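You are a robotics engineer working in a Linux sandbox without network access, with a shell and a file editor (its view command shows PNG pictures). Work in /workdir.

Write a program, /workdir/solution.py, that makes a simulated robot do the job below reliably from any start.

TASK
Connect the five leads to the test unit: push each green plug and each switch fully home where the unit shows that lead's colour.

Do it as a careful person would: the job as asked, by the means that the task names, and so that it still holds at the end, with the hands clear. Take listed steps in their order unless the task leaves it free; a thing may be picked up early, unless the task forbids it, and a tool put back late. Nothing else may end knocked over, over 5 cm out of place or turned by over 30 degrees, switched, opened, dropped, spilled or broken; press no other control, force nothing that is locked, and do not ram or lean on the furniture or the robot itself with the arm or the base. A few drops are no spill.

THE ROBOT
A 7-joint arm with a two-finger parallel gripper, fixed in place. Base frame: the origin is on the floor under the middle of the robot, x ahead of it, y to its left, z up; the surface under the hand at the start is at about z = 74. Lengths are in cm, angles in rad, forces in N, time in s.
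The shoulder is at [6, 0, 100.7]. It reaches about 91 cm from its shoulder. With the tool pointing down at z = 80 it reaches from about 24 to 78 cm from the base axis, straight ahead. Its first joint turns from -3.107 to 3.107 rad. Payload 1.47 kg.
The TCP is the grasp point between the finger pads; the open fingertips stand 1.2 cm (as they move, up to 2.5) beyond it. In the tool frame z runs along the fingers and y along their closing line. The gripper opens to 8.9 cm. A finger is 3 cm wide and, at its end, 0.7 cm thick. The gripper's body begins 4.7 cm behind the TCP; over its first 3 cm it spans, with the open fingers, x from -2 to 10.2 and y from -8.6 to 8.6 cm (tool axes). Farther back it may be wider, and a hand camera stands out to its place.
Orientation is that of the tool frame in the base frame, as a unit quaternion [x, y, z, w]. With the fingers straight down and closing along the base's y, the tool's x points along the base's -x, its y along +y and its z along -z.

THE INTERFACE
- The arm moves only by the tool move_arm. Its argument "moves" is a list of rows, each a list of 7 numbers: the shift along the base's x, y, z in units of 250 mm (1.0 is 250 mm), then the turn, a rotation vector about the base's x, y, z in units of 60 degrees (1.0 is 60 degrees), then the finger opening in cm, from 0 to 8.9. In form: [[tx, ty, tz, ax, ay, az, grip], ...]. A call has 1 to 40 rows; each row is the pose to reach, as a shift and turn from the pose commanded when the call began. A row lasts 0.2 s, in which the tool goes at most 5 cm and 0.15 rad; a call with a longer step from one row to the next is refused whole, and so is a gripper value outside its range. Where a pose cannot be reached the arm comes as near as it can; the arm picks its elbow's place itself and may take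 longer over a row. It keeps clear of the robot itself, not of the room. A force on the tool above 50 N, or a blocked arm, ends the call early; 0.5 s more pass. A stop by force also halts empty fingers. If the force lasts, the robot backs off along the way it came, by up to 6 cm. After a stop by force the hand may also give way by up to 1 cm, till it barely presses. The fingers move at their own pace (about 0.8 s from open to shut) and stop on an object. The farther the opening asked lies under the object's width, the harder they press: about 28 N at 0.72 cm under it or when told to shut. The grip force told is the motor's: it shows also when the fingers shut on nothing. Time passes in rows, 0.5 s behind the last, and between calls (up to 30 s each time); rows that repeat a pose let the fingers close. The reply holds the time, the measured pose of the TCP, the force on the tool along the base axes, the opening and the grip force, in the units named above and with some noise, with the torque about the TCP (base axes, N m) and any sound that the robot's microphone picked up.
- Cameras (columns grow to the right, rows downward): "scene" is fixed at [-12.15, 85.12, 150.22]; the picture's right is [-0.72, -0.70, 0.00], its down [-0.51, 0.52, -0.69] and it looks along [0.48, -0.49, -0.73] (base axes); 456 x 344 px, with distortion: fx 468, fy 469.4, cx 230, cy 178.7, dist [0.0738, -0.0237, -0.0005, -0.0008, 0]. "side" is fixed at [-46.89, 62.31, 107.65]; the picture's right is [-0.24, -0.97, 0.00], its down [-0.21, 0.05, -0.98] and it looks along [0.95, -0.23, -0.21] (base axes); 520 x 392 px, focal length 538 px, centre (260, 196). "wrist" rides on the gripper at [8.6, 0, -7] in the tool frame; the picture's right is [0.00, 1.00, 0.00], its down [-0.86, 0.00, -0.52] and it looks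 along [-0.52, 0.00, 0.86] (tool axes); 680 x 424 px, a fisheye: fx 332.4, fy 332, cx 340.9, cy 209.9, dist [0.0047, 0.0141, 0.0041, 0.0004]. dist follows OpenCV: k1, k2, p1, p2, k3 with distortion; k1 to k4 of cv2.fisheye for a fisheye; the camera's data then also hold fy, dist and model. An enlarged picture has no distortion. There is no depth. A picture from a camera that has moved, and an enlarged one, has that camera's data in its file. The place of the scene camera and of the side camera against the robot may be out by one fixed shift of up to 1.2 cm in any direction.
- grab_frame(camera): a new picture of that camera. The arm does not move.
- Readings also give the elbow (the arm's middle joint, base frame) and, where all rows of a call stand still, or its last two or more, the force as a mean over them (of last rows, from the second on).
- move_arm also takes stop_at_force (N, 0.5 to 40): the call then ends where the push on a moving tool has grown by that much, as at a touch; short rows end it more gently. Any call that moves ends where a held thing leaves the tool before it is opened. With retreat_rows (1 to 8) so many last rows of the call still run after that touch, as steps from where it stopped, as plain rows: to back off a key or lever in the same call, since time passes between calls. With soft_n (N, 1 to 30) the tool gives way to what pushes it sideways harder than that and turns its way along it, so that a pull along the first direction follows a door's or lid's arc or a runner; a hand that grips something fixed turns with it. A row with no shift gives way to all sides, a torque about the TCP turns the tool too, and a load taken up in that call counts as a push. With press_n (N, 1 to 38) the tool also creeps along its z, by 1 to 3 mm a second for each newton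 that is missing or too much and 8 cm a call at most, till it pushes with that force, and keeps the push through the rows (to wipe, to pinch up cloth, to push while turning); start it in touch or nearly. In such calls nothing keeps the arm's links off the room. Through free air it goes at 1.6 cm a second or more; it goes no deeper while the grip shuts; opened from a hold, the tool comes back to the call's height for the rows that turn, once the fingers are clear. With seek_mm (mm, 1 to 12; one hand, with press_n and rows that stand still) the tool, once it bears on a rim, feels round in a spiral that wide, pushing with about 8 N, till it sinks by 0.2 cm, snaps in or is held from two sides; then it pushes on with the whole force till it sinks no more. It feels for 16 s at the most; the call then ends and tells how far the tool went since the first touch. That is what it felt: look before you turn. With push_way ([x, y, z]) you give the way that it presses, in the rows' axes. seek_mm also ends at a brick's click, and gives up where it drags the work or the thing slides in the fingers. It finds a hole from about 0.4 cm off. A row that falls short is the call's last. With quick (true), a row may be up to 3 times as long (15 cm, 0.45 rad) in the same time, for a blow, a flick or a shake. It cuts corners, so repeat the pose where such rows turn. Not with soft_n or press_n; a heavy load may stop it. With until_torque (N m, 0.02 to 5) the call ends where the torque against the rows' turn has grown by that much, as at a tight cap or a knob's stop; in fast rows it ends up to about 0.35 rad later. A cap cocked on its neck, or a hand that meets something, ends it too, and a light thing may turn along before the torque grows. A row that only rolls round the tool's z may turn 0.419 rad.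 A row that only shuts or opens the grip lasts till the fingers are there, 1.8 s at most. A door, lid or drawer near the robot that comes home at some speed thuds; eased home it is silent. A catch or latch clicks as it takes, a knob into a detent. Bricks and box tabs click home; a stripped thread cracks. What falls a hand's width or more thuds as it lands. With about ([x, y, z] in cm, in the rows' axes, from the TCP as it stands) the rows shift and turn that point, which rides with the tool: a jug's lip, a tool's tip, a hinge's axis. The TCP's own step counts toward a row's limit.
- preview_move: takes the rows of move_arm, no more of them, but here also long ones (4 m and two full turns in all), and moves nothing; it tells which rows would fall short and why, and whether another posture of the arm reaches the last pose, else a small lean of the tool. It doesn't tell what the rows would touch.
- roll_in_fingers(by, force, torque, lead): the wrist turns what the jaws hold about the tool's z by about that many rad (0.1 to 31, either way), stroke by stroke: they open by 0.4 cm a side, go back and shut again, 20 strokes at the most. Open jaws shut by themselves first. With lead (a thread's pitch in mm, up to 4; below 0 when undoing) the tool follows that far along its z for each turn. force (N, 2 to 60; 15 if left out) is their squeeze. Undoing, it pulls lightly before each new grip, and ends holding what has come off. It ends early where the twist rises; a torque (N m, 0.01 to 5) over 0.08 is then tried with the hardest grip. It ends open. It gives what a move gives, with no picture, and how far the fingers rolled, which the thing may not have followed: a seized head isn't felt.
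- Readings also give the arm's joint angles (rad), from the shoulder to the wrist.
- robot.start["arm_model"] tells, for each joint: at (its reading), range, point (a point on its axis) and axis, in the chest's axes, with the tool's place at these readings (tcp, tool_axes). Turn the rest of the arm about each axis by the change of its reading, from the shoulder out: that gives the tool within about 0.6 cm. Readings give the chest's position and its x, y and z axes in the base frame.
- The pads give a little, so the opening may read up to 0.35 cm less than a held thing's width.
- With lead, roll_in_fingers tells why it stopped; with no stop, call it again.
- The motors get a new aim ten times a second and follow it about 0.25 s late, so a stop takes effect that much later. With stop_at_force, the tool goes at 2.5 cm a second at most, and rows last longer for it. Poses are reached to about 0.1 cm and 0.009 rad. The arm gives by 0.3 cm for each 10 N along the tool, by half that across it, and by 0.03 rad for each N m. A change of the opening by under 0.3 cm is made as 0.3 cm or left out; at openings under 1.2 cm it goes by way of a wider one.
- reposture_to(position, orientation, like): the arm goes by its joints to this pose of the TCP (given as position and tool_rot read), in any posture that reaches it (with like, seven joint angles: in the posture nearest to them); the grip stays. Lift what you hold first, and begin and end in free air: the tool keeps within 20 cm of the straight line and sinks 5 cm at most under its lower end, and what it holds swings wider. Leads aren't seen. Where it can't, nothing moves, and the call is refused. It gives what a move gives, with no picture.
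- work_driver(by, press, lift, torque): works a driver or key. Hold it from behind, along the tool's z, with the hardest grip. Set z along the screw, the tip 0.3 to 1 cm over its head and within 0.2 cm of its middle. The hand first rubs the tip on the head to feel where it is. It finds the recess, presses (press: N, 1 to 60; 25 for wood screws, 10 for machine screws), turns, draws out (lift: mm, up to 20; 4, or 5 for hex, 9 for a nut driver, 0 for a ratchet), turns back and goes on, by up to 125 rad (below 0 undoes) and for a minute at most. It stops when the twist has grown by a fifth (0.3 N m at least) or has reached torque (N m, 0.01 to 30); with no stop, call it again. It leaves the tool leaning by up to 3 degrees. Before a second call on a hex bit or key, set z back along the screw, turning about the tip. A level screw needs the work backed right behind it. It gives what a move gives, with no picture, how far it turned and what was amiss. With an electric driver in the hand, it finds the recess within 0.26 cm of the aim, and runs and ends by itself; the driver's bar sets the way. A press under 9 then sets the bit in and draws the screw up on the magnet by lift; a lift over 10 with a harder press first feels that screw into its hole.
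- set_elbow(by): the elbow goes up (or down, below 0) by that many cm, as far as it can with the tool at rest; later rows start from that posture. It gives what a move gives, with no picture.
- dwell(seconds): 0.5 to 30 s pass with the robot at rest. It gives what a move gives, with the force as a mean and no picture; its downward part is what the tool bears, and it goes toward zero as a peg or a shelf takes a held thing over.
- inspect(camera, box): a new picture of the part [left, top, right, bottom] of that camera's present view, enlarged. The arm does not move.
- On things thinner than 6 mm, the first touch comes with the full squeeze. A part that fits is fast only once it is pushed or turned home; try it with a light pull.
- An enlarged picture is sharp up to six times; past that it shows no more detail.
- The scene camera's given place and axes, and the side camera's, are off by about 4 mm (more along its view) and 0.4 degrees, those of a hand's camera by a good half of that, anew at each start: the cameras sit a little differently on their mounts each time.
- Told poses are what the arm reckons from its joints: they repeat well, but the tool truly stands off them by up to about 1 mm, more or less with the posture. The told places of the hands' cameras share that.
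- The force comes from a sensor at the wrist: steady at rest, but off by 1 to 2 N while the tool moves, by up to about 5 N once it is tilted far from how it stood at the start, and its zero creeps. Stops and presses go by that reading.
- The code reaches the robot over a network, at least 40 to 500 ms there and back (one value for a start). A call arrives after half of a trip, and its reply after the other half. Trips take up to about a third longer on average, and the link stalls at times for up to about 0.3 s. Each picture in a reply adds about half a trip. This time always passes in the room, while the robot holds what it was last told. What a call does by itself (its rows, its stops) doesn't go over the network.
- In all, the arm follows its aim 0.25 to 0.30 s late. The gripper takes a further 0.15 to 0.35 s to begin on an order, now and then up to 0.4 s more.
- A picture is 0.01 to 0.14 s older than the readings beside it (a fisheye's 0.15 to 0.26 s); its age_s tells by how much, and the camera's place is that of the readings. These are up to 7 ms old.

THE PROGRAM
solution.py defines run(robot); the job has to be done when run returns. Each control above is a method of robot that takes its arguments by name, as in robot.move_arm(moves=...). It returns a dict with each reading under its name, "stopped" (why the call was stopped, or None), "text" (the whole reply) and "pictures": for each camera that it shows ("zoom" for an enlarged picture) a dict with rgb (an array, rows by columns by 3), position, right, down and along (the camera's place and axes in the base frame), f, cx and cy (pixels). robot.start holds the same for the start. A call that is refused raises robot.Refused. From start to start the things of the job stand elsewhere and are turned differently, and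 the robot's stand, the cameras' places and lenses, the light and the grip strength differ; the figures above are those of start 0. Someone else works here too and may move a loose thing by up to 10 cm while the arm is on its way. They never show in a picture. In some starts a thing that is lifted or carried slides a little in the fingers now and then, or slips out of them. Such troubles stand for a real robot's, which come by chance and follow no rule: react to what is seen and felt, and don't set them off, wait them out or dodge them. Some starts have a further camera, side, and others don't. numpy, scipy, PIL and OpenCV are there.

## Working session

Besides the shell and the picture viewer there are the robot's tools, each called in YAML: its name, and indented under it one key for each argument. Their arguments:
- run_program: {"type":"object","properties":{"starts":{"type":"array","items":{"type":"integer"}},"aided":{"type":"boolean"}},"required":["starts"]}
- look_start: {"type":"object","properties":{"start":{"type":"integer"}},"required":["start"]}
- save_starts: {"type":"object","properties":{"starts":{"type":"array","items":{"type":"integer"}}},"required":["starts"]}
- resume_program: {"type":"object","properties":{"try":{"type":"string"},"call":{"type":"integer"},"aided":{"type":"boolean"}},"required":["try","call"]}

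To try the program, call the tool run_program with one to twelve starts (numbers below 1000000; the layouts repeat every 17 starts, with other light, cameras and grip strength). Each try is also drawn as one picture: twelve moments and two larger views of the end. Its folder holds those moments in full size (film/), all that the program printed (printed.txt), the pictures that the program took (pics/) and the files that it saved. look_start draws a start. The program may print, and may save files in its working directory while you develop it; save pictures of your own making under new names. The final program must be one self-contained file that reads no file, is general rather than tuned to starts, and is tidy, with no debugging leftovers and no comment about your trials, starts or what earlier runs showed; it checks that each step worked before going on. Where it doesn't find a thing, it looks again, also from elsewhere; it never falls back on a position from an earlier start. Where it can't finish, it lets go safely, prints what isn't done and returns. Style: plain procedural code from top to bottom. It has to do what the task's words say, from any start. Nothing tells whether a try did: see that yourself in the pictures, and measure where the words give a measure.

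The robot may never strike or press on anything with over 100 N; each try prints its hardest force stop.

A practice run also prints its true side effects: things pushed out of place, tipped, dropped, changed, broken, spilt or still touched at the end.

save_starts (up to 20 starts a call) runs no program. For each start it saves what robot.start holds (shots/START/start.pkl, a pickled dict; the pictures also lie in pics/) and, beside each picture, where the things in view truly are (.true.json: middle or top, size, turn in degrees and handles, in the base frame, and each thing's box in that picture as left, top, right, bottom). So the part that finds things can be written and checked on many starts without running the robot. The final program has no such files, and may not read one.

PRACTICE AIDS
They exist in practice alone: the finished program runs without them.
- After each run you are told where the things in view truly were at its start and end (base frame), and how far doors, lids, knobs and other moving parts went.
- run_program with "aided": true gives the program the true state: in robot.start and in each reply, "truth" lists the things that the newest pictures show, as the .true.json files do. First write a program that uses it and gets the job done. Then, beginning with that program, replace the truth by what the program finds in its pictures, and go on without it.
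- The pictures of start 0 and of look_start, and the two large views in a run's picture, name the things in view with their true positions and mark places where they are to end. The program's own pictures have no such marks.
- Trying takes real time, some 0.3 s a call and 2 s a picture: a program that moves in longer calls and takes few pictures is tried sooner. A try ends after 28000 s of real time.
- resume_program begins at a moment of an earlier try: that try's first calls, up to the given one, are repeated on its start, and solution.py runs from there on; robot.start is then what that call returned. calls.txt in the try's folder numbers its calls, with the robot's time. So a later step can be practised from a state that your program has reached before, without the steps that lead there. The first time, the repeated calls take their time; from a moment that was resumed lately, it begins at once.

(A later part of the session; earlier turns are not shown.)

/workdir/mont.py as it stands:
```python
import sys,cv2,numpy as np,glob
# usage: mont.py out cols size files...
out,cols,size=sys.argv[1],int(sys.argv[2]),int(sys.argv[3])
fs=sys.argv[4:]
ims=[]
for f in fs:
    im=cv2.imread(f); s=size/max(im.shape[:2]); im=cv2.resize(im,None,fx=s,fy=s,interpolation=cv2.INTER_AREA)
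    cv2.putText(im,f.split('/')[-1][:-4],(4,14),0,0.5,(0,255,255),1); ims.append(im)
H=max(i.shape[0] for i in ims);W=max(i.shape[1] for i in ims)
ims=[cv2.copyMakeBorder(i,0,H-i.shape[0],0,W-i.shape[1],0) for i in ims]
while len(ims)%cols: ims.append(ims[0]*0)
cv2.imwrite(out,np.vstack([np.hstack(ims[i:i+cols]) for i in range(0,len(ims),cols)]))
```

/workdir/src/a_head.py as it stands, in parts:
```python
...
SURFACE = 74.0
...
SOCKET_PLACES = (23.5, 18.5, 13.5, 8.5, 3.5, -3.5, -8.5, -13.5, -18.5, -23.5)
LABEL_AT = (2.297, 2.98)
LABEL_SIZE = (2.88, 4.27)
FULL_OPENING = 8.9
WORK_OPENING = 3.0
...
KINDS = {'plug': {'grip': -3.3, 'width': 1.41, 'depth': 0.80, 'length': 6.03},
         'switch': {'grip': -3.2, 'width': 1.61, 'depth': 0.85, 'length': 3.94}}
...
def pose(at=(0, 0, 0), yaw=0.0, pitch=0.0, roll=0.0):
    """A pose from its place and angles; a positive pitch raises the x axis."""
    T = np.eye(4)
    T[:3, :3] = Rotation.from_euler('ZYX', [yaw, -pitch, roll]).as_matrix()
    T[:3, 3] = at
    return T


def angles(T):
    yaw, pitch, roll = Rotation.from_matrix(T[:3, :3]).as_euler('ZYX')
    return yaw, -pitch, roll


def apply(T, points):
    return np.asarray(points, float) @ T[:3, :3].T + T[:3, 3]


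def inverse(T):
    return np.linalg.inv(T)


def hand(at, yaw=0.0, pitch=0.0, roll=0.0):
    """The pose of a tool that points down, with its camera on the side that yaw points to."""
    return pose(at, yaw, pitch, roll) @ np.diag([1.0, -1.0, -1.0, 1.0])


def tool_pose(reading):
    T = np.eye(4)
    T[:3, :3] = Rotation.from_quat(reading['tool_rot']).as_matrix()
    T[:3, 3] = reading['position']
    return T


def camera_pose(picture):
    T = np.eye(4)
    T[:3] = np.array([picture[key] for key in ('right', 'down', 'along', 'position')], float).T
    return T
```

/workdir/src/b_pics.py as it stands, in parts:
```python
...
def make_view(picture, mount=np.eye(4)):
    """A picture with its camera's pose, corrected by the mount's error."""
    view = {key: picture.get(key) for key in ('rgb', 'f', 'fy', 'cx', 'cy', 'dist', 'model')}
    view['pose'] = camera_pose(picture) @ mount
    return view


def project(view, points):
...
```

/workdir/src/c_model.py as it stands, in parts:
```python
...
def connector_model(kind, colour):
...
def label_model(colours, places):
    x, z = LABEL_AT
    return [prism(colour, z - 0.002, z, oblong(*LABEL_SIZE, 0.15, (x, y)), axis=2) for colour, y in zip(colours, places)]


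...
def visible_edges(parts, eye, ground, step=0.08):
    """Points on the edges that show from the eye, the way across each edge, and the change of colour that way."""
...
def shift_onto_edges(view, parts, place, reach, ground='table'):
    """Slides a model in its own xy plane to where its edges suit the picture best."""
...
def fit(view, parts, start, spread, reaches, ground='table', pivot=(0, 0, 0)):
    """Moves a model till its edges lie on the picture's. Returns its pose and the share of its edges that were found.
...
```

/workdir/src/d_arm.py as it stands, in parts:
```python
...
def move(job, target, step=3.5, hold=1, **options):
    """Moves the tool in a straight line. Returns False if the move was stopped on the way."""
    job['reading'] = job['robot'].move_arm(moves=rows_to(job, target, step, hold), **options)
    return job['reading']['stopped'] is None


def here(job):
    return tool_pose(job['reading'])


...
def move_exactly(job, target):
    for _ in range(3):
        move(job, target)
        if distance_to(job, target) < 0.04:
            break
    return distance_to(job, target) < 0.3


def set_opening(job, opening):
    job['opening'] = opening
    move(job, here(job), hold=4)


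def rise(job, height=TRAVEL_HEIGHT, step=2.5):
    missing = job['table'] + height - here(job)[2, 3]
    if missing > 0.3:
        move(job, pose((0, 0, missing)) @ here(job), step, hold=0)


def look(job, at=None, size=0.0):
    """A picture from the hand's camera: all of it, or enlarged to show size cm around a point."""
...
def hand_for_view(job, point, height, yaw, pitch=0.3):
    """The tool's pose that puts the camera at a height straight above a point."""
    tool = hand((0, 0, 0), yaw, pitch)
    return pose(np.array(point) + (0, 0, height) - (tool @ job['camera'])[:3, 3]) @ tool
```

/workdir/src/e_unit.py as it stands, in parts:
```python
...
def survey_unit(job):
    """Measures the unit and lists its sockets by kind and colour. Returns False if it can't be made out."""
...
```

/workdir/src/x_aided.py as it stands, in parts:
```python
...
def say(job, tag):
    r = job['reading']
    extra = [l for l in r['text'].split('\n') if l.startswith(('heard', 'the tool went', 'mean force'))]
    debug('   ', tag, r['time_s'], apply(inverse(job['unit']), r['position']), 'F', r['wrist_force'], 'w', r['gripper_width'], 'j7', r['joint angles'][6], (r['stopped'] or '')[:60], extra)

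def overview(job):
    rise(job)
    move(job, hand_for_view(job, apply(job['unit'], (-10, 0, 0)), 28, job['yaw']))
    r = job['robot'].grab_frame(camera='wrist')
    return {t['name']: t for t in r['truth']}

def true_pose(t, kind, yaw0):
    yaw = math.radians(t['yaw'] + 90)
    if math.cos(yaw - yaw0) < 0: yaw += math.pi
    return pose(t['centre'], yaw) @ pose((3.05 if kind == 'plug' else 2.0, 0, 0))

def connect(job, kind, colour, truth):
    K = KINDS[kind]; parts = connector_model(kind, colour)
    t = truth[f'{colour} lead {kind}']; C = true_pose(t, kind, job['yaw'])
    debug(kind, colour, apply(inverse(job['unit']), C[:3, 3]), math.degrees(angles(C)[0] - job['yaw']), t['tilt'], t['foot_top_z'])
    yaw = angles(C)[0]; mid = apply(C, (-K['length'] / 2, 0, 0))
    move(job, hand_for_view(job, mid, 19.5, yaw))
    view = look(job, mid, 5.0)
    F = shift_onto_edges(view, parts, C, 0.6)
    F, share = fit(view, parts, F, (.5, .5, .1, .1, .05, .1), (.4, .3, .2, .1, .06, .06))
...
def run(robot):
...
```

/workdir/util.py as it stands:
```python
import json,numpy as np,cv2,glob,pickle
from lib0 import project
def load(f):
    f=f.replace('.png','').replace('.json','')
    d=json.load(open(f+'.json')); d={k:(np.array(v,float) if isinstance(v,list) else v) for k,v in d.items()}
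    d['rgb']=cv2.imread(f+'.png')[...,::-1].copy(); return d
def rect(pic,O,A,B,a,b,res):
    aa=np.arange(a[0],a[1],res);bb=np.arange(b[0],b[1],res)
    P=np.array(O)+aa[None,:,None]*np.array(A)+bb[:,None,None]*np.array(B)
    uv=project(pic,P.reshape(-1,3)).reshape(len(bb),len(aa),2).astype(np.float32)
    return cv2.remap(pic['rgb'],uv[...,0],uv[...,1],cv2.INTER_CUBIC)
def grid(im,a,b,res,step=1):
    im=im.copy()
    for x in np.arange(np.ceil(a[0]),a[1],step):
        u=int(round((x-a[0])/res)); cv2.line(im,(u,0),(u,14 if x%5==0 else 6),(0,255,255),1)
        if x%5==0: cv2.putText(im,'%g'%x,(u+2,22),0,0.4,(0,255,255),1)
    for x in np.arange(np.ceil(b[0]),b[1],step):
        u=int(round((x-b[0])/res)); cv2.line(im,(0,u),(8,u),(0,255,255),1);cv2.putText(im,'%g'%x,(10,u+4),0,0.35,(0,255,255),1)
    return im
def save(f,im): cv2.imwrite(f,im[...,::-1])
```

```bash
cd /workdir && cut -c1-260 runs/010_start3/printed.txt | sed "s/stopped in row/sr/; s/the force on the tool changed by as much a/force/; s/it sank and bears again, or is held from t/sank/; s/the tool went since the first touch/went/" | head -100; ls runs/010_start3/pics/*wrist.png | wc -l; python3 mont.py tmp/a.png 3 660 $(ls runs/010_start3/pics/*wrist.png | tail -11)
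```

```text
unit [60.97  4.1  77.96] -0.083 0.899 ['red', 'blue', 'yellow', 'white', 'orange', 'blue', 'red', 'white', 'yellow', 'orange'] 1.0 [-0.07  0.1   0.65]
True [0.665, -0.572, -0.623, 2.742, -0.88, 0.45, 0.754]
switch yellow [ -1.44 -28.25  -3.46] 19.083 90 [74.0, 75.0]
    fit 0.928 [-0.08  0.02  0.06] [-0.23 -2.85 -0.47]
    down 24.0 [ -4.64 -29.32  -1.25] F [0.0, 0.0, -0.1] w 2.96 j7 -0.272  []
    grip 26.3 [ -4.64 -29.32  -1.24] F [0.1, 0.0, 0.0] w 1.6 j7 -0.272  ['mean force: [0.08, 0.06, 0.03]']
    carried 30.1 [ -5.39 -18.5    6.98] F [0.0, 0.2, -0.1] w 1.6 j7 0.157  []
    held 0.824 [0.05 0.1  0.  ] [-0.07  4.   -0.22]
    label 0.659 [-0.08 -0.03  0.03]
    touch 35.9 [ -3.24 -18.72   2.32] F [0.3, 0.1, 0.2] w 1.6 j7 0.22 sr 7: force []
    nose [ 0.15 -0.08  0.06]
    seek 51.6 [ -2.15 -18.73   2.92] F [-1.0, 1.2, -0.6] w 1.6 j7 0.159 sr 4: sank ['mean force: [-10.49, 1.42, 1.39]', 'went: [0.95, -0.06, 0.61]']
    nose [0.8  0.03 0.13]
plug white [-9.52 24.23 -3.26] 24.083 90 [74.0, 75.4]
    fit 0.84 [-0.04 -0.    0.04] [-0.05  0.91 -0.04]
    down 67.5 [-12.7   22.9   -1.25] F [0.4, 0.0, 0.0] w 3.01 j7 -0.225  []
    grip 69.6 [-12.69  22.9   -1.22] F [0.3, 0.2, 0.9] w 1.41 j7 -0.225  ['mean force: [0.37, 0.15, 0.5]']
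    carried 73.8 [-5.38  8.54  7.03] F [0.5, 0.1, 0.0] w 1.41 j7 -0.042  []
    held 0.869 [-0.02  0.12 -0.04] [-0.28 -0.61 -0.86]
    label 0.651 [ 0.03 -0.04 -0.05]
    touch 81.8 [-3.28  8.4   2.11] F [0.5, 0.4, -0.1] w 1.41 j7 -0.161 sr 7: force []
    nose [0.06 0.   0.1 ]
    seek 99.2 [-2.94  8.41  2.13] F [-7.1, 4.7, -7.0] w 1.41 j7 -0.11  ['mean force: [-7.44, 0.59, -0.76]', 'went: [0.24, 0.01, 0.05]']
    nose [ 0.34 -0.01  0.02]
switch blue [ -8.46 -12.74  -3.46] 2.083 90 [74.0, 75.0]
    fit 0.952 [-0.16  0.    0.07] [-0.68 -2.73 -0.55]
    down 114.7 [-11.97 -12.89  -1.28] F [0.3, -0.1, 0.0] w 2.96 j7 0.37  []
    grip 117.1 [-11.97 -12.89  -1.28] F [0.4, 0.1, 0.0] w 1.6 j7 0.37  ['mean force: [0.26, 0.04, 0.02]']
    carried 120.7 [-5.35 -3.46  6.98] F [0.5, 0.1, -0.2] w 1.6 j7 0.469  []
    held 0.78 [ 0.   -0.04  0.02] [-0.28  3.62  0.16]
    label 0.506 [ 0.05 -0.01  0.01]
    touch 128.6 [-3.32 -3.51  2.12] F [0.2, 0.0, 0.1] w 1.6 j7 0.52 sr 6: force []
    nose [-0.    0.02 -0.03]
    seek 134.2 [-2.21 -3.54  2.26] F [1.0, 0.7, -2.3] w 1.6 j7 0.48 sr 4: sank ['mean force: [-11.15, -0.18, 2.14]', 'went: [0.96, -0.01, 0.13]', 'heard: snap']
    nose [ 0.86 -0.02 -0.23]
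plug orange [-3.43  0.95 -3.26] 1.083 90 [74.0, 75.4]
    fit 0.873 [-0.16  0.04  0.03] [ 0.27  0.76 -0.  ]
    down 149.2 [-7.06  0.98 -1.26] F [0.2, 0.3, 0.2] w 3.01 j7 0.618  []
    grip 151.6 [-7.07  0.98 -1.27] F [0.3, 0.3, 0.0] w 1.41 j7 0.618  ['mean force: [0.22, 0.36, 0.14]']
    carried 154.4 [-5.45  3.57  6.98] F [0.1, 0.5, 0.3] w 1.41 j7 0.536  []
    held 0.842 [-0.01  0.12 -0.04] [-0.34 -0.83 -0.07]
    label 0.659 [ 0.04 -0.03  0.03]
    touch 162.2 [-3.49  3.38  1.96] F [1.6, 1.2, -0.3] w 1.41 j7 0.604 sr 6: force []
    nose [-0.05  0.   -0.06]
    seek 179.6 [-2.92  3.45  2.01] F [-5.0, 2.2, -6.8] w 1.41 j7 0.642  ['mean force: [-7.19, 2.0, -0.55]', 'went: [0.38, 0.06, 0.02]']
    nose [ 0.47 -0.   -0.1 ]
plug red [-7.31 13.42 -3.26] 12.083 90 [74.0, 75.4]
    fit 0.853 [-0.13  0.04  0.02] [-0.25  1.18  0.02]
    down 194.7 [-10.77  12.7   -1.06] F [0.3, -0.1, 1.7] w 2.96 j7 -0.281 sr 7: force []
    grip 197.1 [-10.77  12.7   -1.04] F [0.3, 0.5, 1.2] w 1.41 j7 -0.281  ['mean force: [0.25, 0.35, 1.22]']
    carried 200.9 [-5.4  23.47  6.95] F [0.0, 0.4, -0.2] w 1.41 j7 0.164  []
    held 0.857 [-0.06  0.01 -0.04] [ 0.04 -0.89 -2.31]
    label 0.642 [ 0.03 -0.03  0.04]
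    touch 208.8 [-3.49 23.35  2.28] F [0.2, 0.2, -0.7] w 1.41 j7 0.073 sr 6: force []
    nose [-0.17  0.01 -0.01]
    seek 220.3 [-2.42 23.37  2.18] F [-0.3, 0.1, -0.4] w 1.41 j7 0.082 sr 4: sank ['mean force: [-8.0, -0.72, 0.35]', 'went: [0.75, 0.0, -0.11]', 'heard: snap']
    nose [ 0.78  0.04 -0.27]
plug blue [-8.62 -7.87 -3.26] -2.917 90 [74.0, 75.4]
    fit 0.827 [-0.12  0.04  0.03] [-0.43  0.69 -0.44]
    down 236.0 [-12.1   -7.6   -1.06] F [0.1, 0.3, 1.8] w 3.01 j7 0.595 sr 7: force []
    grip 238.0 [-12.06  -7.64  -0.82] F [-0.3, -0.4, 0.4] w 1.36 j7 0.595 sr 3: the held thing left the tool; the commande ['mean force: [-0.35, 0.12, 3.03]']
    carried 243.3 [-5.31 18.41  7.01] F [-0.1, -0.3, -0.1] w 1.52 j7 0.913  []
    held 0.109 [ 0.09 -0.   -0.02] [-0.03 -1.25  0.53]
    label 0.659 [ 0.02 -0.04  0.05]
    touch 251.8 [-2.53 18.42  2.5 ] F [-0.1, 0.0, 0.2] w 1.47 j7 0.906  []
    nose [ 0.75  0.01 -0.01]
    seek 255.6 [-1.31 18.65  2.91] F [-1.8, -0.5, 1.4] w 1.44 j7 0.843 sr 4: sank ['mean force: [-9.25, -1.25, 3.73]', 'went: [0.57, 0.03, 0.28]']
    nose [1.72 0.18 0.1 ]
switch white [-3.58 29.68 -3.06] 40.083 73 [73.8, 76.0]
    fit 0.821 [-0.07  0.02 -0.02] [ 0.05 -1.61 -0.02]
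    down 271.8 [-6.15 27.56 -1.26] F [0.2, 0.4, 0.0] w 3.04 j7 0.419  []
    grip 274.1 [-6.13 27.45 -1.26] F [0.1, 0.1, 0.2] w 1.6 j7 0.417  ['mean force: [0.09, 0.19, 0.17]']
    carried 280.7 [ -5.36 -13.53   6.96] F [0.1, 0.3, 0.0] w 1.6 j7 0.234  []
    held 0.672 [-0.04  0.02 -0.25] [-0.29 -8.09 -0.43]
    label 0.659 [ 0.09 -0.02  0.04]
    touch 288.8 [ -3.55 -13.59   1.45] F [0.1, 0.0, 0.2] w 1.6 j7 0.37 sr 6: force []
    nose [-0.07  0.06 -0.07]
    seek 300.6 [ -2.27 -13.57   1.85] F [0.7, 0.3, -2.1] w 1.6 j7 0.321 sr 4: sank ['mean force: [-11.61, -0.32, 1.57]', 'went: [1.26, 0.04, 0.36]', 'heard: snap']
    nose [ 0.93  0.04 -0.23]
switch red [-5.64  7.12 -3.46] -28.917 90 [74.0, 75.0]
    fit 0.884 [-0.15 -0.03  0.04] [-0.41 -2.5  -0.67]
    down 314.9 [-8.67  8.84 -1.05] F [0.2, 0.0, 1.7] w 3.01 j7 0.583 sr 7: force []
    grip 321.5 [-8.69  8.84 -1.02] F [-0.5, -0.2, 0.9] w 1.76 j7 0.583  ['mean force: [-0.09, -0.13, 1.02]']
    carried 325.9 [-5.59 -8.37  6.93] F [-2.9, 1.9, -1.3] w 1.73 j7 -0.284  []
    held 0.64 [-0.13  0.17 -0.03] [-0.47 -0.87 -0.32]
    label 0.642 [ 0.08 -0.03  0.04]
    touch 333.1 [-3.19 -8.73  2.23] F [-0.4, -0.1, 0.3] w 1.68 j7 -0.422 sr 8: force []
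    nose [ 0.09  0.01 -0.05]
    seek 350.4 [-2.98 -8.8   2.59] F [-7.2, 1.2, 0.6] w 1.68 j7 -0.405  ['mean force: [-7.56, 1.11, 0.78]', 'went: [0.15, -0.04, 0.47]']
    nose [ 0.27 -0.05  0.28]
switch orange [-1.68 -5.01 -3.46] -5.917 90 [74.0, 75.0]
    fit 0.667 [-0.07  0.08  0.05] [-0.1  -1.92 -0.85]
    down 366.3 [-5.03 -4.57 -1.05] F [-0.1, 0.2, 0.8] w 3.01 j7 -0.152 sr 7: force []
    grip 368.7 [-5.01 -4.5  -1.02] F [0.6, 2.3, 0.7] w 1.6 j7 -0.152  ['mean force: [0.41, 1.54, 0.52]']
    carried 373.1 [ -5.33 -23.41   6.91] F [-0.2, 0.0, -0.5] w 1.6 j7 -0.625  []
    held 0.702 [ 0.04  0.09 -0.34] [-0.82 -3.3  -0.59]
    label 0.659 [ 0.08 -0.05  0.01]
    touch 380.1 [ -3.5  -23.63   2.38] F [-0.6, 0.1, 0.1] w 1.6 j7 -0.754 sr 7: force []
    nose [-0.03  0.02 -0.06]
    seek 391.2 [ -2.31 -23.54   3.09] F [-1.3, 0.7, -0.5] w 1.6 j7 -0.583 sr 4: sank ['mean force: [-12.09, 0.08, 1.25]', 'went: [1.18, 0.1, 0.71]']
14
```

View /workdir/tmp/a.png

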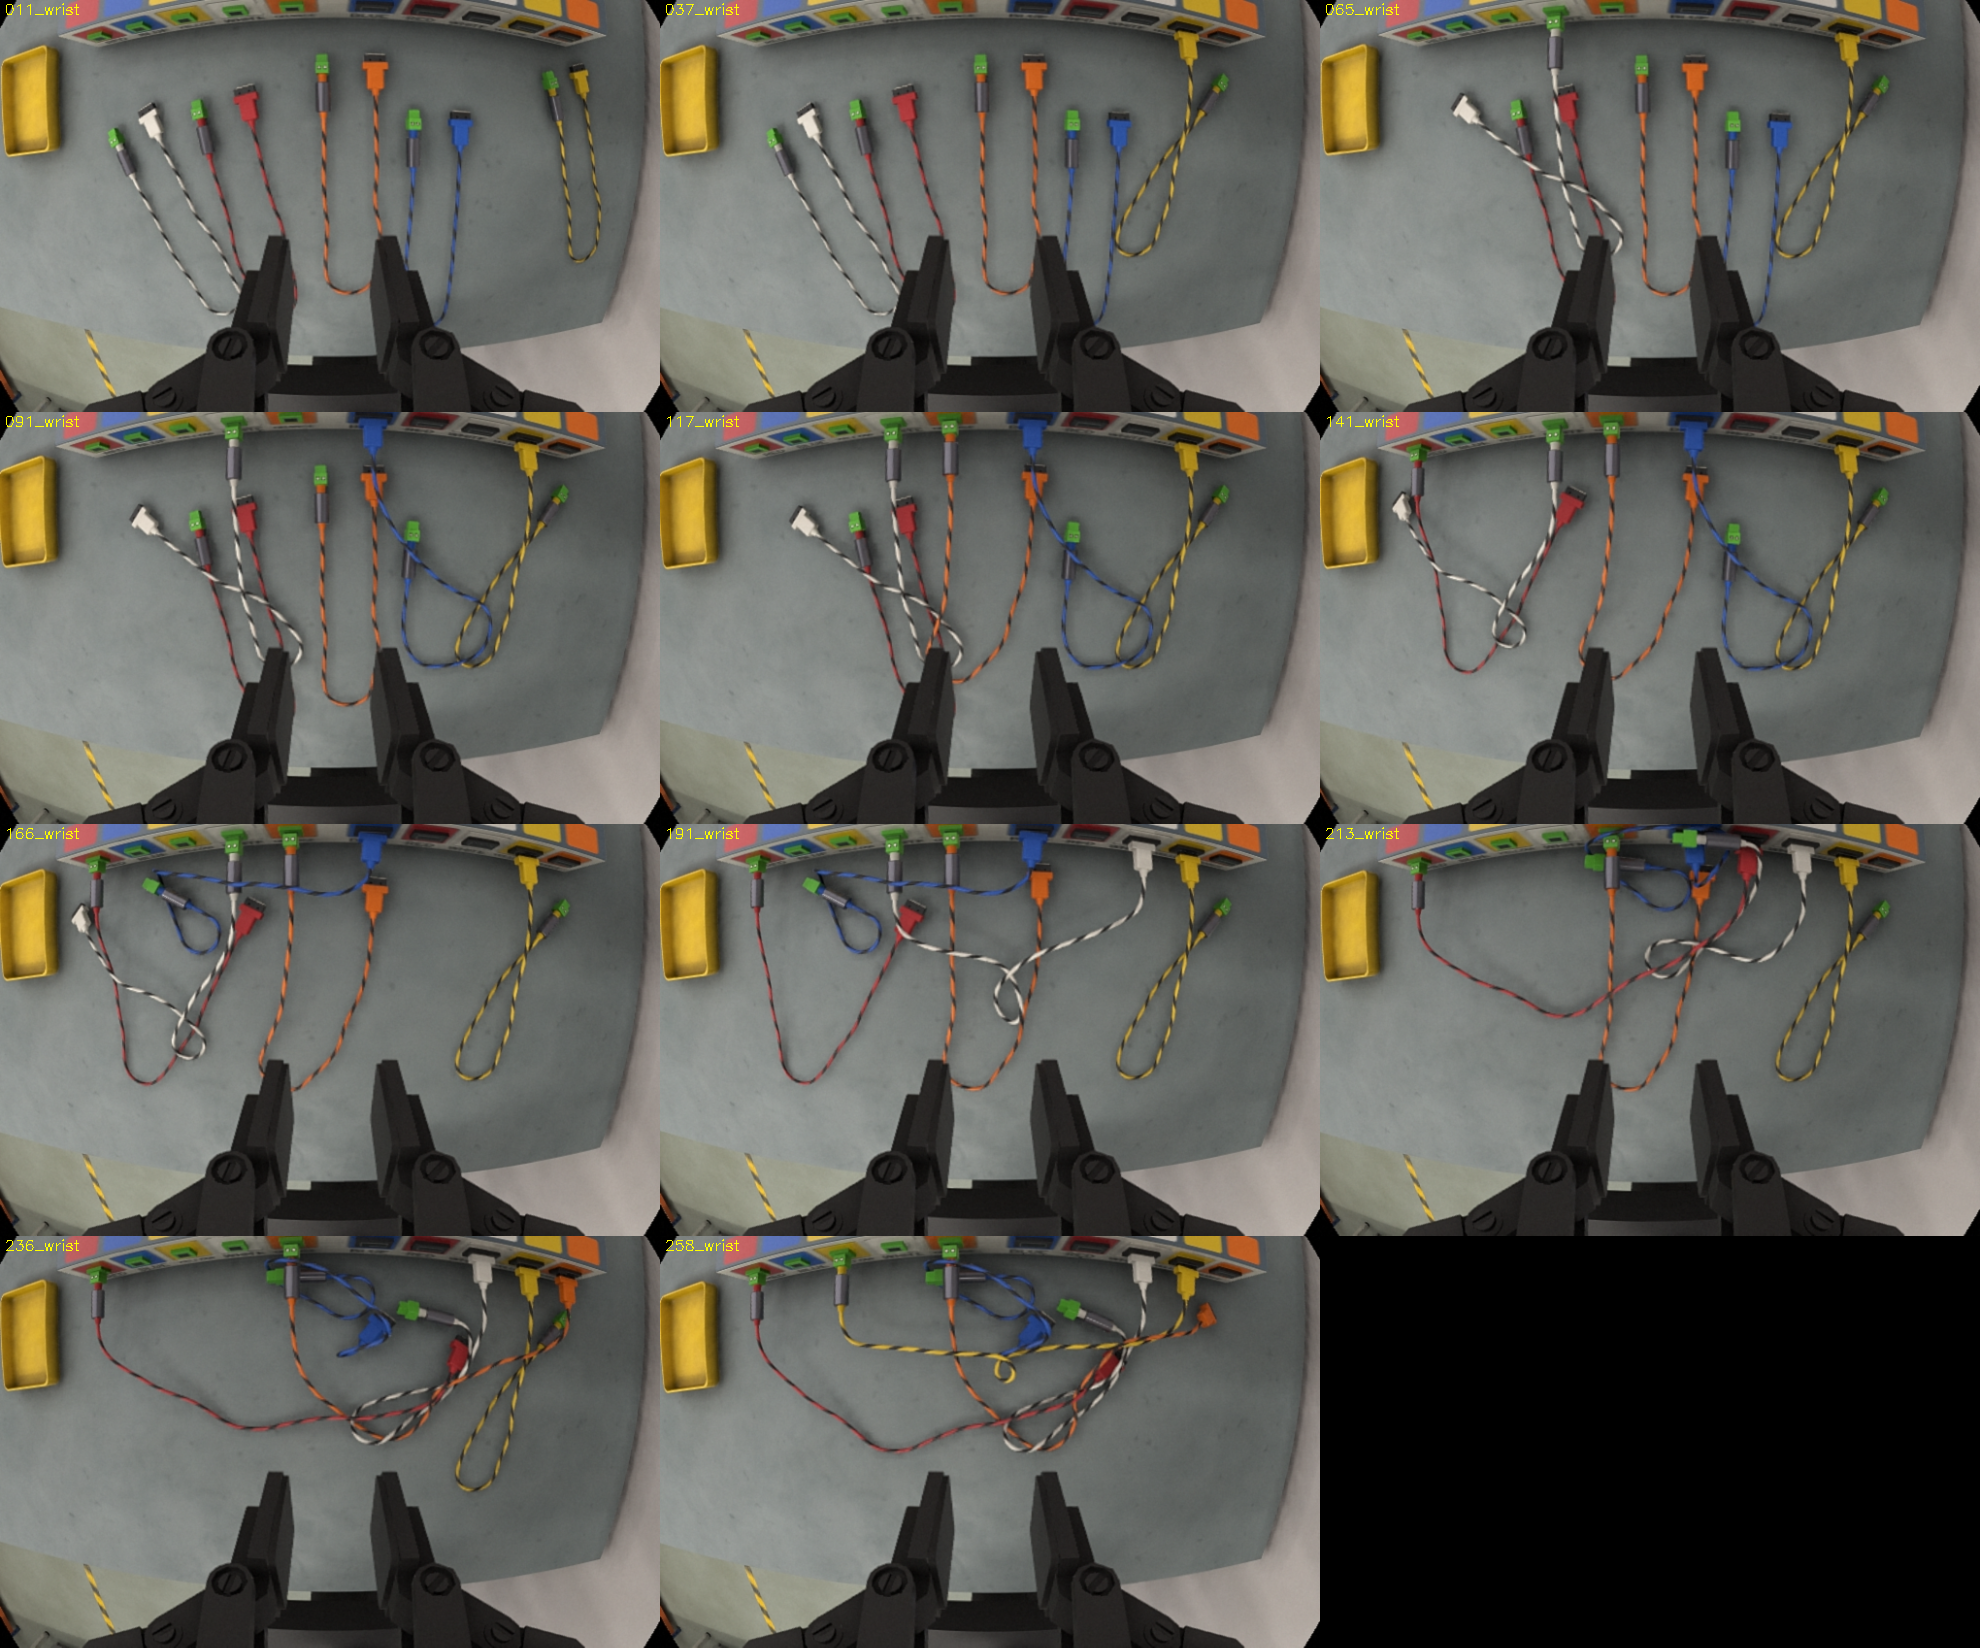

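```bash
cd /workdir && ls runs/010_start3/pics/*zoom.png | head -8; python3 mont.py tmp/a.png 4 480 $(ls runs/010_start3/pics/*zoom.png | head -8)
```

```text
runs/010_start3/pics/013_zoom.png
runs/010_start3/pics/026_zoom.png
runs/010_start3/pics/039_zoom.png
runs/010_start3/pics/052_zoom.png
runs/010_start3/pics/067_zoom.png
runs/010_start3/pics/079_zoom.png
runs/010_start3/pics/094_zoom.png
runs/010_start3/pics/105_zoom.png
```

View /workdir/tmp/a.png

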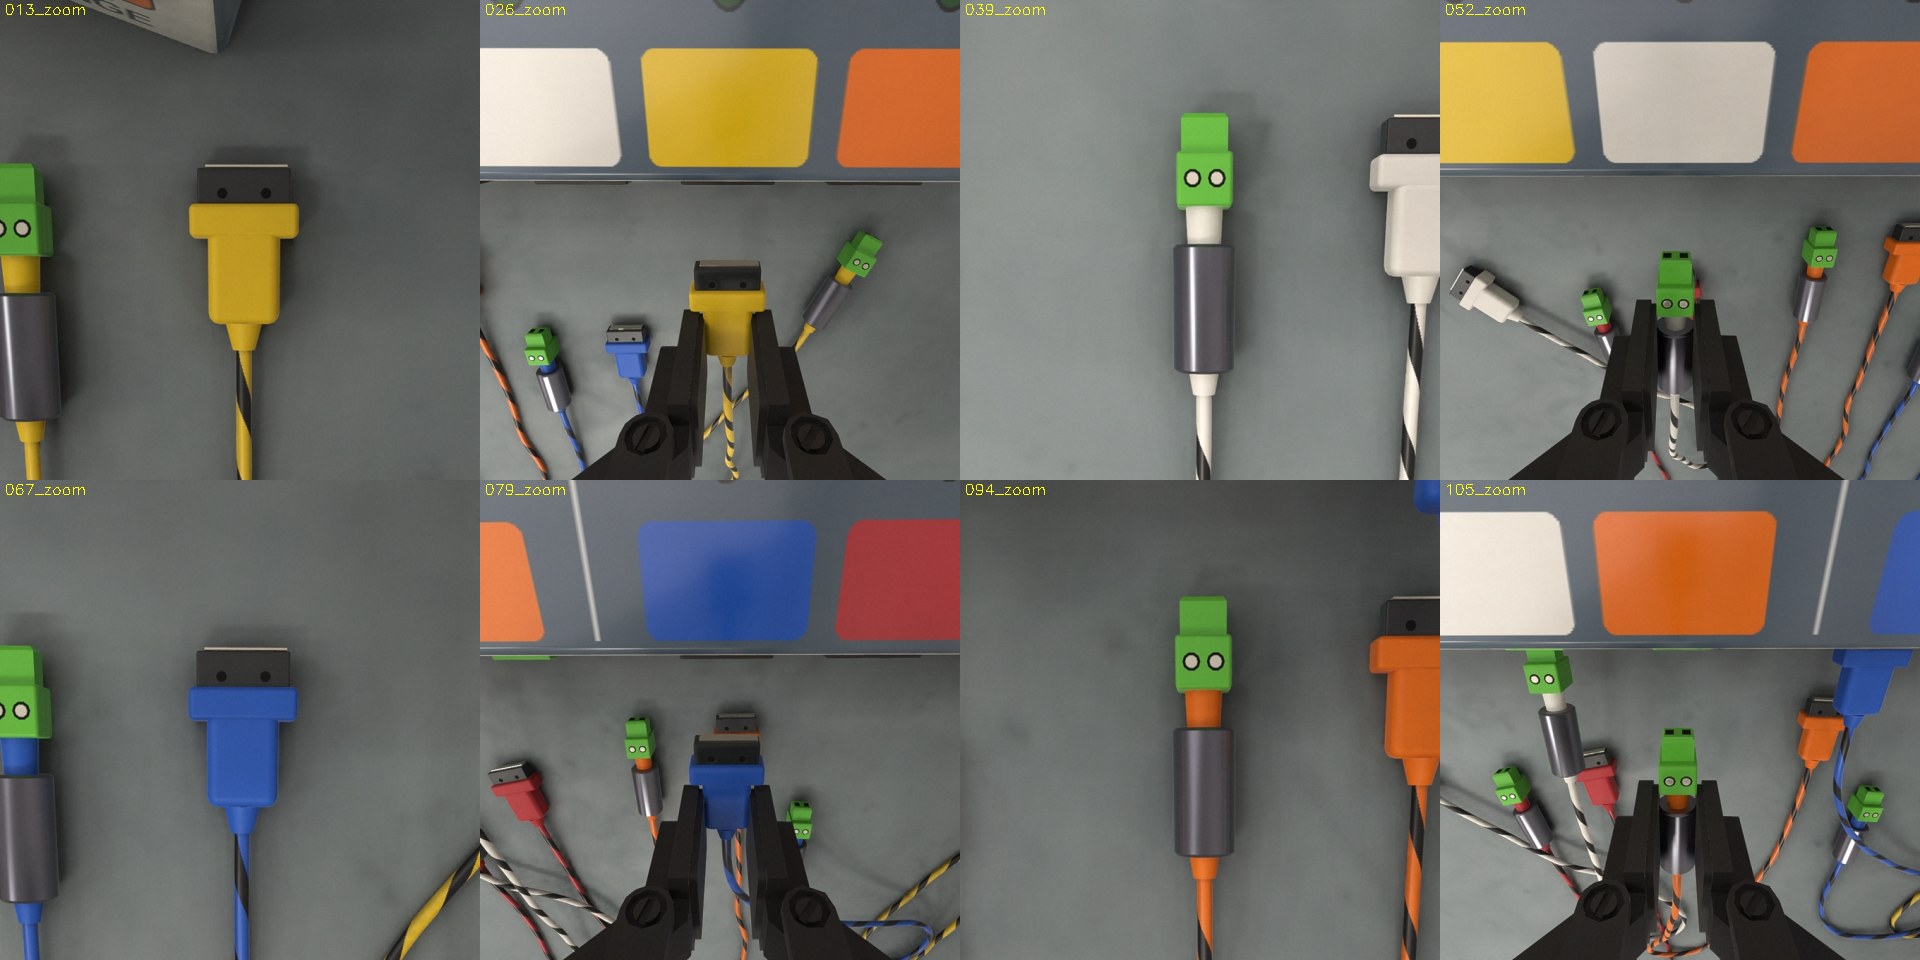

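```bash
cd /workdir && cat > dev.py <<'E'
import pickle,sys,time,glob,os
from util import load,save
import numpy as np
for f in os.environ.get('PARTS','a_head b_pics c_model d_arm e_unit').split(): exec(open(f'/workdir/src/{f}.py').read())
np.set_printoptions(precision=3,suppress=True,linewidth=200)
def debug(*a): print(*a)
def overlay(v,parts,place,ground='table',im=None,col=(255,0,255),scale=1):
    im=v['rgb'].copy() if im is None else im
    P,_,_=visible_edges(parts,apply(inverse(place),v['pose'][:3,3]),ground,0.05)
    for u,w in project(v,apply(place,P)): cv2.circle(im,(int(((u+.5)*scale-.5)*8),int(((w+.5)*scale-.5)*8)),7,col,-1,cv2.LINE_AA,3)
    return im
def start_job(run):
    import json
    n=int(run.split('start')[-1].strip('/'))
    v=make_view(load(run+'/pics/000_wrist'))
    return v
E
cat > t_h.py <<'E'
from dev import *
out=pickle.load(open('runs/007_start3/out.pkl','rb'))
M=pose((-0.07,0.1,0.65))
ims=[]
for k,kind,x,z in ((6,'plug',3.05,2.03),(11,'switch',3.2,2.2)):
    tag,last,r=out[k]; v=make_view(r['pictures']['zoom'],M); T=tool_pose(last)@pose((x,0,z))@np.diag([1,-1,-1,1.])
    parts=connector_model(kind,'orange')
    F,sh=fit(v,parts,T,(.3,.05,.15,.05,.1,.02),(.4,.3,.2,.1,.06,.06)); print(sh,apply(inverse(T),F[:3,3]),np.degrees(angles(inverse(T)@F)))
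    ims.append(overlay(v,parts,F))
v=make_view(load('runs/010_start3/pics/026_zoom'),M); S=pose((60.97,4.1-18.5,77.96))
F,sh=fit(v,label_model(['yellow'],[0]),S,(.15,.15,.03,1e-4,1e-4,1e-4),(.3,.2,.1,.06,.06),'top'); print(sh,F[:3,3])
ims.append(overlay(v,label_model(['yellow'],[0]),F,'top'))
save('tmp/a.png',np.hstack([cv2.resize(i,(660,660)) for i in ims]))
E
python3 t_h.py
```

```text
0.0 [-0.021  0.001  0.003] [-0.003 -0.047  0.012]
0.22807017543859648 [ 0.128 -0.005  0.009] [-0.012 -0.217 -0.093]
0.6590909090909091 [ 61.046 -14.424  77.99 ]
```

View /workdir/tmp/a.png

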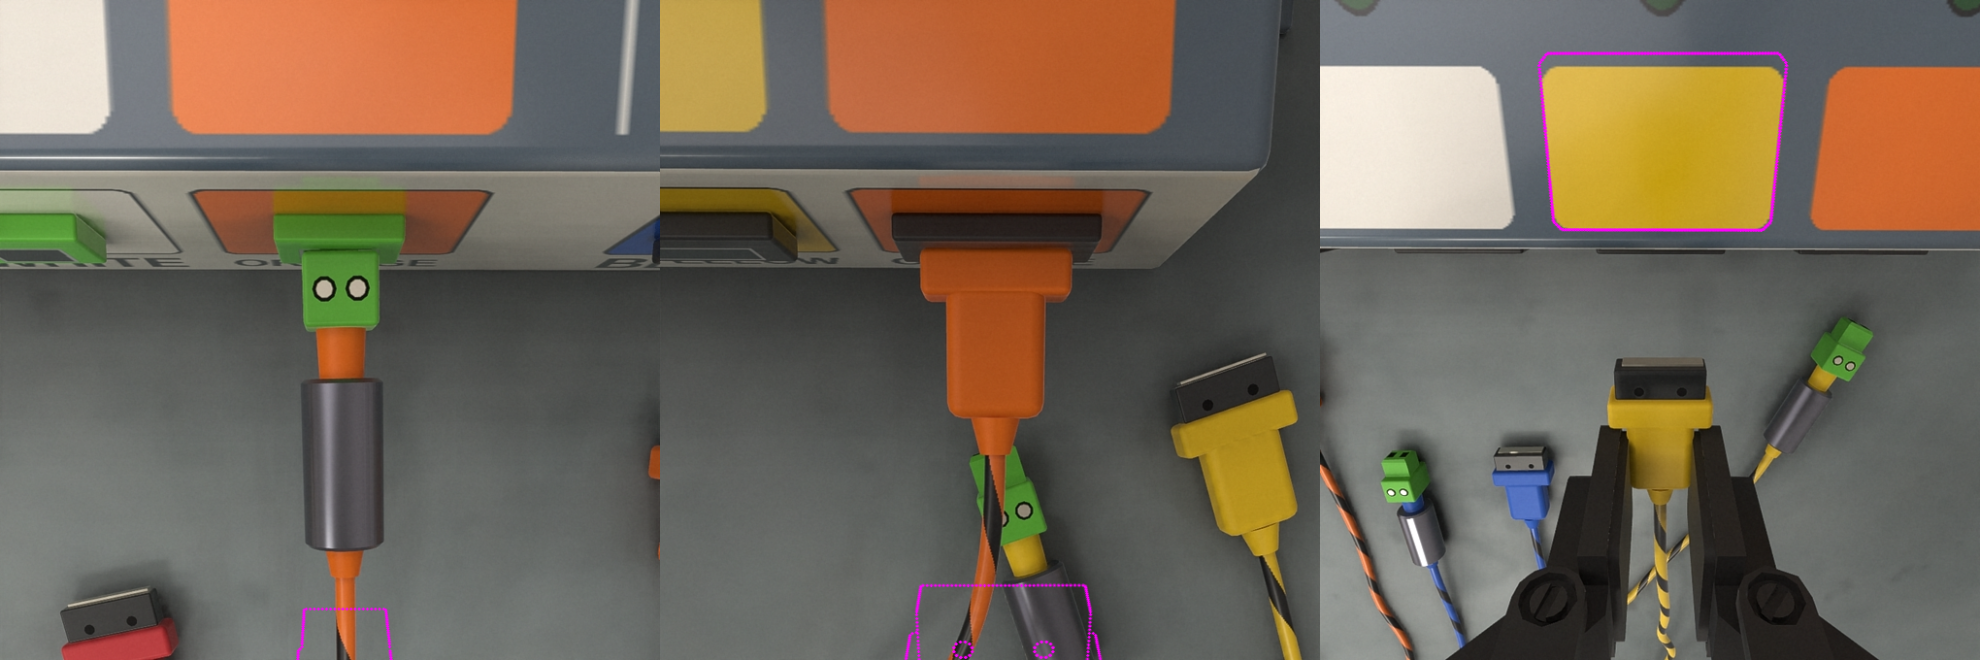

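```bash
cd /workdir && sed -i 's/LABEL_AT = (2.297, 2.98)/LABEL_AT = (2.2, 2.98)/; s/LABEL_SIZE = (2.88, 4.27)/LABEL_SIZE = (2.68, 4.27)/' src/a_head.py && python3 - <<'E'
s=open('/workdir/src/x_aided.py').read()
open('/workdir/src/x_base.py','w').write(s[:s.index('def connect(')]+'''
def begin(robot):
    start = robot.start; wrist = start['pictures']['wrist']
    job = {'robot': robot, 'reading': start, 'opening': FULL_OPENING, 'mount': np.eye(4), 'table': SURFACE, 'lens': make_view(wrist),
           'camera': inverse(tool_pose(start)) @ camera_pose(wrist)}
    print(survey_unit(job), job['reading']['joint angles'])
    return job
''')
E
cat > src/x_ins.py <<'E'
def aim(job, point, dist, yaw, pitch, roll=0.0):
    tool = hand((0, 0, 0), yaw, pitch, roll); cam = tool @ job['camera']
    way = cam[:3, :3] @ np.array([0, -0.15, 1.0]); way /= np.linalg.norm(way)
    return pose(np.array(point) - dist * way - cam[:3, 3]) @ tool

def run(robot):
    job = begin(robot); out = []; U = job['unit']; Y = job['yaw']
    def keep(tag, v): out.append((tag, here(job), v))
    set_opening(job, WORK_OPENING)
    truth = overview(job)
    for y in (3.5, -3.5):
        for dist, pitch, roll in ((17, 0.95, 0), (16, 0.7, 0.3), (16, 0.7, -0.3), (16, 0.4, 0)):
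            p = apply(U, (0.5, y, 1.5)); move(job, aim(job, p, dist, Y, pitch, roll)); keep(('sock', y), look(job, p, 4.0))
    for kind, colour in (('plug', 'orange'), ('switch', 'orange'), ('plug', 'red'), ('switch', 'blue')):
        truth = overview(job)
        K = KINDS[kind]; parts = connector_model(kind, colour)
        C = true_pose(truth[f'{colour} lead {kind}'], kind, Y); yaw = angles(C)[0]; mid = apply(C, (-K['length'] / 2, 0, 0))
        for dist, pitch, roll in ((18, 0.8, 0), (18, 0.4, 0.5), (18, 0.4, -0.5), (21, 0.0, 0)):
            move(job, aim(job, mid, dist, yaw, pitch, roll)); keep((kind, colour, 'loose', C), look(job, mid, 3.6))
        move(job, hand_for_view(job, mid, 19.5, yaw))
        view = look(job, mid, 4.0); keep((kind, colour, 'loose', C), view)
        F = shift_onto_edges(view, parts, C, 0.6)
        C, share = fit(view, parts, F, (.5, .5, .01, .01, .002, .1), (.4, .3, .2, .1, .06, .06))
        yaw = angles(C)[0]; g = apply(C, (K['grip'], 0, 0))
        target = hand((g[0], g[1], job['table'] + 0.6), yaw, 0.06) @ pose((0, 0, -2.15))
        move(job, pose((0, 0, 7)) @ target); move_exactly(job, pose((0, 0, 2.2)) @ target)
        move(job, target, 0.4, stop_at_force=4); say(job, 'down')
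        keep((kind, colour, 'loose', C), look(job, apply(C, (-1.5, 0, 0)), 2.2))
        set_opening(job, 0.0); say(job, 'grip')
        held = inverse(here(job)) @ C
        keep((kind, colour, 'gripped', here(job) @ held), look(job, apply(C, (-1.5, 0, 0)), 2.2))
        held[1, 3] = 0.03
        rise(job, 11)
        S = U @ pose((0, job['sockets'][kind, colour], 0))
        T = S @ pose((-2, 0, 3)) @ inverse(held)
        move(job, pose((0, 0, job['table'] + 11 - T[2, 3])) @ T, 2.0)
        move(job, T)
        keep((kind, colour, 'held', here(job) @ held), look(job, apply(here(job) @ held, (-1.5, 0, 0)), 2.2))
        view = look(job, apply(S, (2.2, 0, 3)), 3.0); keep(('label', job['sockets'][kind, colour], colour), view)
        S2, share = fit(view, label_model([colour], [0]), S, (.15, .15, .01, 1e-4, 1e-4, 1e-4), (.3, .2, .1, .06, .06), 'top')
        debug(kind, colour, 'label', share, apply(inverse(S), S2[:3, 3])); S = S2
        def log(tag):
            r = job['reading']; N = inverse(S) @ here(job) @ held
            debug('   ', tag, 'nose', N[:3, 3], 'pitch', round(math.degrees(angles(N)[1]), 1), 'F', S[:3, :3].T @ r['wrist_force'], r['gripper_width'], 'SNAP' if 'snap' in r['text'] else '', (r['stopped'] or '')[:40])
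        def step(dx):
            d = S[:3, 0] * dx / 25
            job['reading'] = robot.move_arm(moves=[[*map(float, d), 0, 0, 0, 0.0]] * 3)
        for dz in ((0.25, -0.25, 0.12, -0.12, 0) if colour == 'orange' else (0,)):
            move(job, S @ pose((-1.0, 0, dz)) @ inverse(held))
            move_exactly(job, S @ pose((-0.3, 0, dz)) @ inverse(held)); log(f'dz {dz}')
            for k in range(14):
                step(0.2); log('')
                f = -(S[:3, 0] @ job['reading']['wrist_force'])
                if 'snap' in job['reading']['text'] and dz != 0 or f > (9 if dz else 33): break
            if dz:
                step(-1.5); log('back')
            else:
                step(-f / 25); log('relax')
        set_opening(job, WORK_OPENING)
        rise(job)
        p = apply(S, (-2, 0, 0)); move(job, hand_for_view(job, p, 16, Y, 0.4)); keep((kind, colour, 'seated', S), look(job, p, 5))
    pickle.dump((job['unit'], out), open('out.pkl', 'wb'))
E
cat src/a_head.py src/b_pics.py src/c_model.py src/d_arm.py src/e_unit.py src/x_base.py src/x_ins.py > solution.py; python3 -c "import solution"
```

```text
(no output)
```

run_program:
  starts: [6]
  aided: true

```text
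start 6: the program ran to its end; ended at 320 s after 279 calls; force stops 0; side effects: none; picture: runs/011_start6/film.png
truly, at the start (base frame, cm): white test lead middle [31.7, 23.2, 74.3]; white lead plug middle [44.1, 24.2, 74.7], turned -97.0 degrees; white lead switch middle [44.5, 19.1, 74.5], turned -97.0 degrees; red test lead middle [37.2, 14.1, 74.3]; red lead plug middle [49.5, 12.4, 74.7], turned -110.0 degrees; red lead switch middle [48.8, 7.3, 74.5], turned -110.0 degrees; orange test lead middle [33.5, 1.9, 74.3]; orange lead plug middle [45.9, 2.5, 74.7], turned -99.0 degrees; orange lead switch middle [46.2, -2.6, 74.5], turned -99.0 degrees; blue test lead middle [34.4, -14.5, 74.3]; blue lead plug middle [45.3, -8.4, 74.7], turned -73.0 degrees; blue lead switch middle [47.8, -12.9, 74.5], turned -73.0 degrees; yellow test lead middle [34.7, -24.5, 74.3]; yellow lead plug middle [46.9, -21.6, 74.7], turned -89.0 degrees; yellow lead switch middle [48.0, -26.6, 74.5], turned -89.0 degrees
truly, at the end (base frame, cm): white test lead middle [31.7, 23.2, 74.3]; white lead plug middle [44.1, 24.2, 74.7], turned -97.0 degrees; white lead switch middle [44.5, 19.1, 74.5], turned -97.0 degrees; red test lead middle [39.6, 18.2, 75.0]; red lead plug middle [53.8, 22.5, 77.8], turned -90.0 degrees; red lead switch middle [49.0, 7.2, 74.5], turned -117.0 degrees; orange test lead middle [42.9, -14.2, 75.4]; orange lead plug middle [52.5, 0.8, 74.7], turned -49.0 degrees; orange lead switch middle [54.9, -24.5, 78.0], turned -90.0 degrees; blue test lead middle [38.5, -12.3, 74.6]; blue lead plug middle [45.8, -7.7, 74.7], turned -92.0 degrees; blue lead switch middle [51.1, -4.5, 74.8], turned -48.0 degrees; yellow test lead middle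 [34.7, -24.5, 74.3]; yellow lead plug middle [46.9, -21.6, 74.7], turned -89.0 degrees; yellow lead switch middle [48.0, -26.6, 74.5], turned -89.0 degrees; yellow tray middle [51.5, 37.5, 75.2], turned -90.0 degrees
 1.6  
     nose [ 0.87  0.1  -0.11] pitch -2.3 F [-35.01  10.08   5.9 ] 1.6  
    relax nose [ 0.9   0.08 -0.11] pitch -0.2 F [-3.9  2.5  0.2] 1.6  
    down 235.2 [-6.97 13.36 -1.31] F [0.0, -0.1, -0.1] w 3.01 j7 0.222  []
    grip 237.3 [-6.98 13.37 -1.31] F [0.0, -0.1, -0.1] w 1.4 j7 0.222  ['mean force: [0.02, -0.13, -0.09]']
plug red label 0.887 [-0.07 -0.11 -0.02]
    dz 0 nose [-0.2   0.13  0.07] pitch 0.1 F [-0.1 -0.2 -0.5] 1.4  
     nose [-0.09  0.02  0.05] pitch 0.1 F [-0.1 -0.  -0.3] 1.4  
     nose [0.05 0.15 0.04] pitch -0.0 F [-2.4  1.1  0.1] 1.4  
     nose [0.14 0.14 0.02] pitch -0.1 F [-5.4  0.9  2.1] 1.4  
     nose [0.18 0.14 0.01] pitch -0.4 F [-9.3   0.19  3.7 ] 1.4  
     nose [ 0.21  0.18 -0.  ] pitch -0.5 F [-12.5   -0.61   5.2 ] 1.4  
     nose [0.31 0.18 0.01] pitch -0.6 F [-15.2   -0.51   6.1 ] 1.4  
     nose [ 0.37  0.17 -0.04] pitch -0.8 F [-17.8   -0.51   6.6 ] 1.4  
     nose [ 0.41  0.18 -0.09] pitch -1.0 F [-19.3   -1.11   6.1 ] 1.4  
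     nose [ 0.43  0.16 -0.24] pitch -1.3 F [-21.8   -0.41   5.5 ] 1.4  
     nose [ 0.51  0.18 -0.4 ] pitch -1.5 F [-23.5   -1.11   4.7 ] 1.4  
     nose [ 0.72  0.2  -0.46] pitch -1.5 F [-21.9   -1.01   2.5 ] 1.4  
     nose [ 0.86  0.2  -0.47] pitch -1.6 F [-22.7   -1.31   3.4 ] 1.4 SNAP 
     nose [ 0.91  0.18 -0.53] pitch -2.1 F [-27.    -1.02   4.  ] 1.4  
     nose [ 0.92  0.19 -0.55] pitch -2.3 F [-29.5   -1.72   4.9 ] 1.4  
    relax nose [ 0.93  0.19 -0.46] pitch -1.0 F [-6.1  1.6 -3.8] 1.4  
    down 291.6 [ -9.55 -12.27  -1.22] F [-0.2, 0.2, -0.1] w 2.95 j7 -2.864  []
    grip 294.0 [ -9.54 -12.3   -1.3 ] F [-0.1, 0.1, 0.0] w 1.6 j7 -2.854  ['mean force: [-0.06, 0.1, -0.05]']
switch blue label 0.89 [-0.04 -0.11 -0.01]
    dz 0 nose [-0.37 -0.02  0.01] pitch -0.0 F [-0.1  0.1 -0. ] 1.6  
     nose [-0.14 -0.09 -0.01] pitch -0.0 F [-0.  -0.  -0.2] 1.6  
     nose [ 0.   -0.02  0.01] pitch -0.2 F [-1.8  0.1 -0.3] 1.6  
     nose [-0.   -0.01  0.  ] pitch -0.6 F [-9.1   0.59  1.7 ] 1.6  
     nose [ 0.   -0.01 -0.01] pitch -0.7 F [-11.3   -0.01   2.3 ] 1.6  
     nose [-0.   -0.02 -0.01] pitch -1.1 F [-16.2    0.79   3.6 ] 1.6  
     nose [ 0.   -0.   -0.02] pitch -1.4 F [-20.8    0.89   4.3 ] 1.6  
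     nose [ 0.01 -0.01 -0.03] pitch -1.6 F [-26.3    1.78   5.9 ] 1.6  
     nose [ 0.09  0.02 -0.13] pitch -2.0 F [-29.6    1.98   5.4 ] 1.64  
     nose [ 0.1   0.02 -0.16] pitch -2.3 F [-33.2    1.98   7.3 ] 1.64  
    relax nose [ 0.07 -0.07 -0.03] pitch -0.3 F [-2.7  0.5 -1.1] 1.6
```

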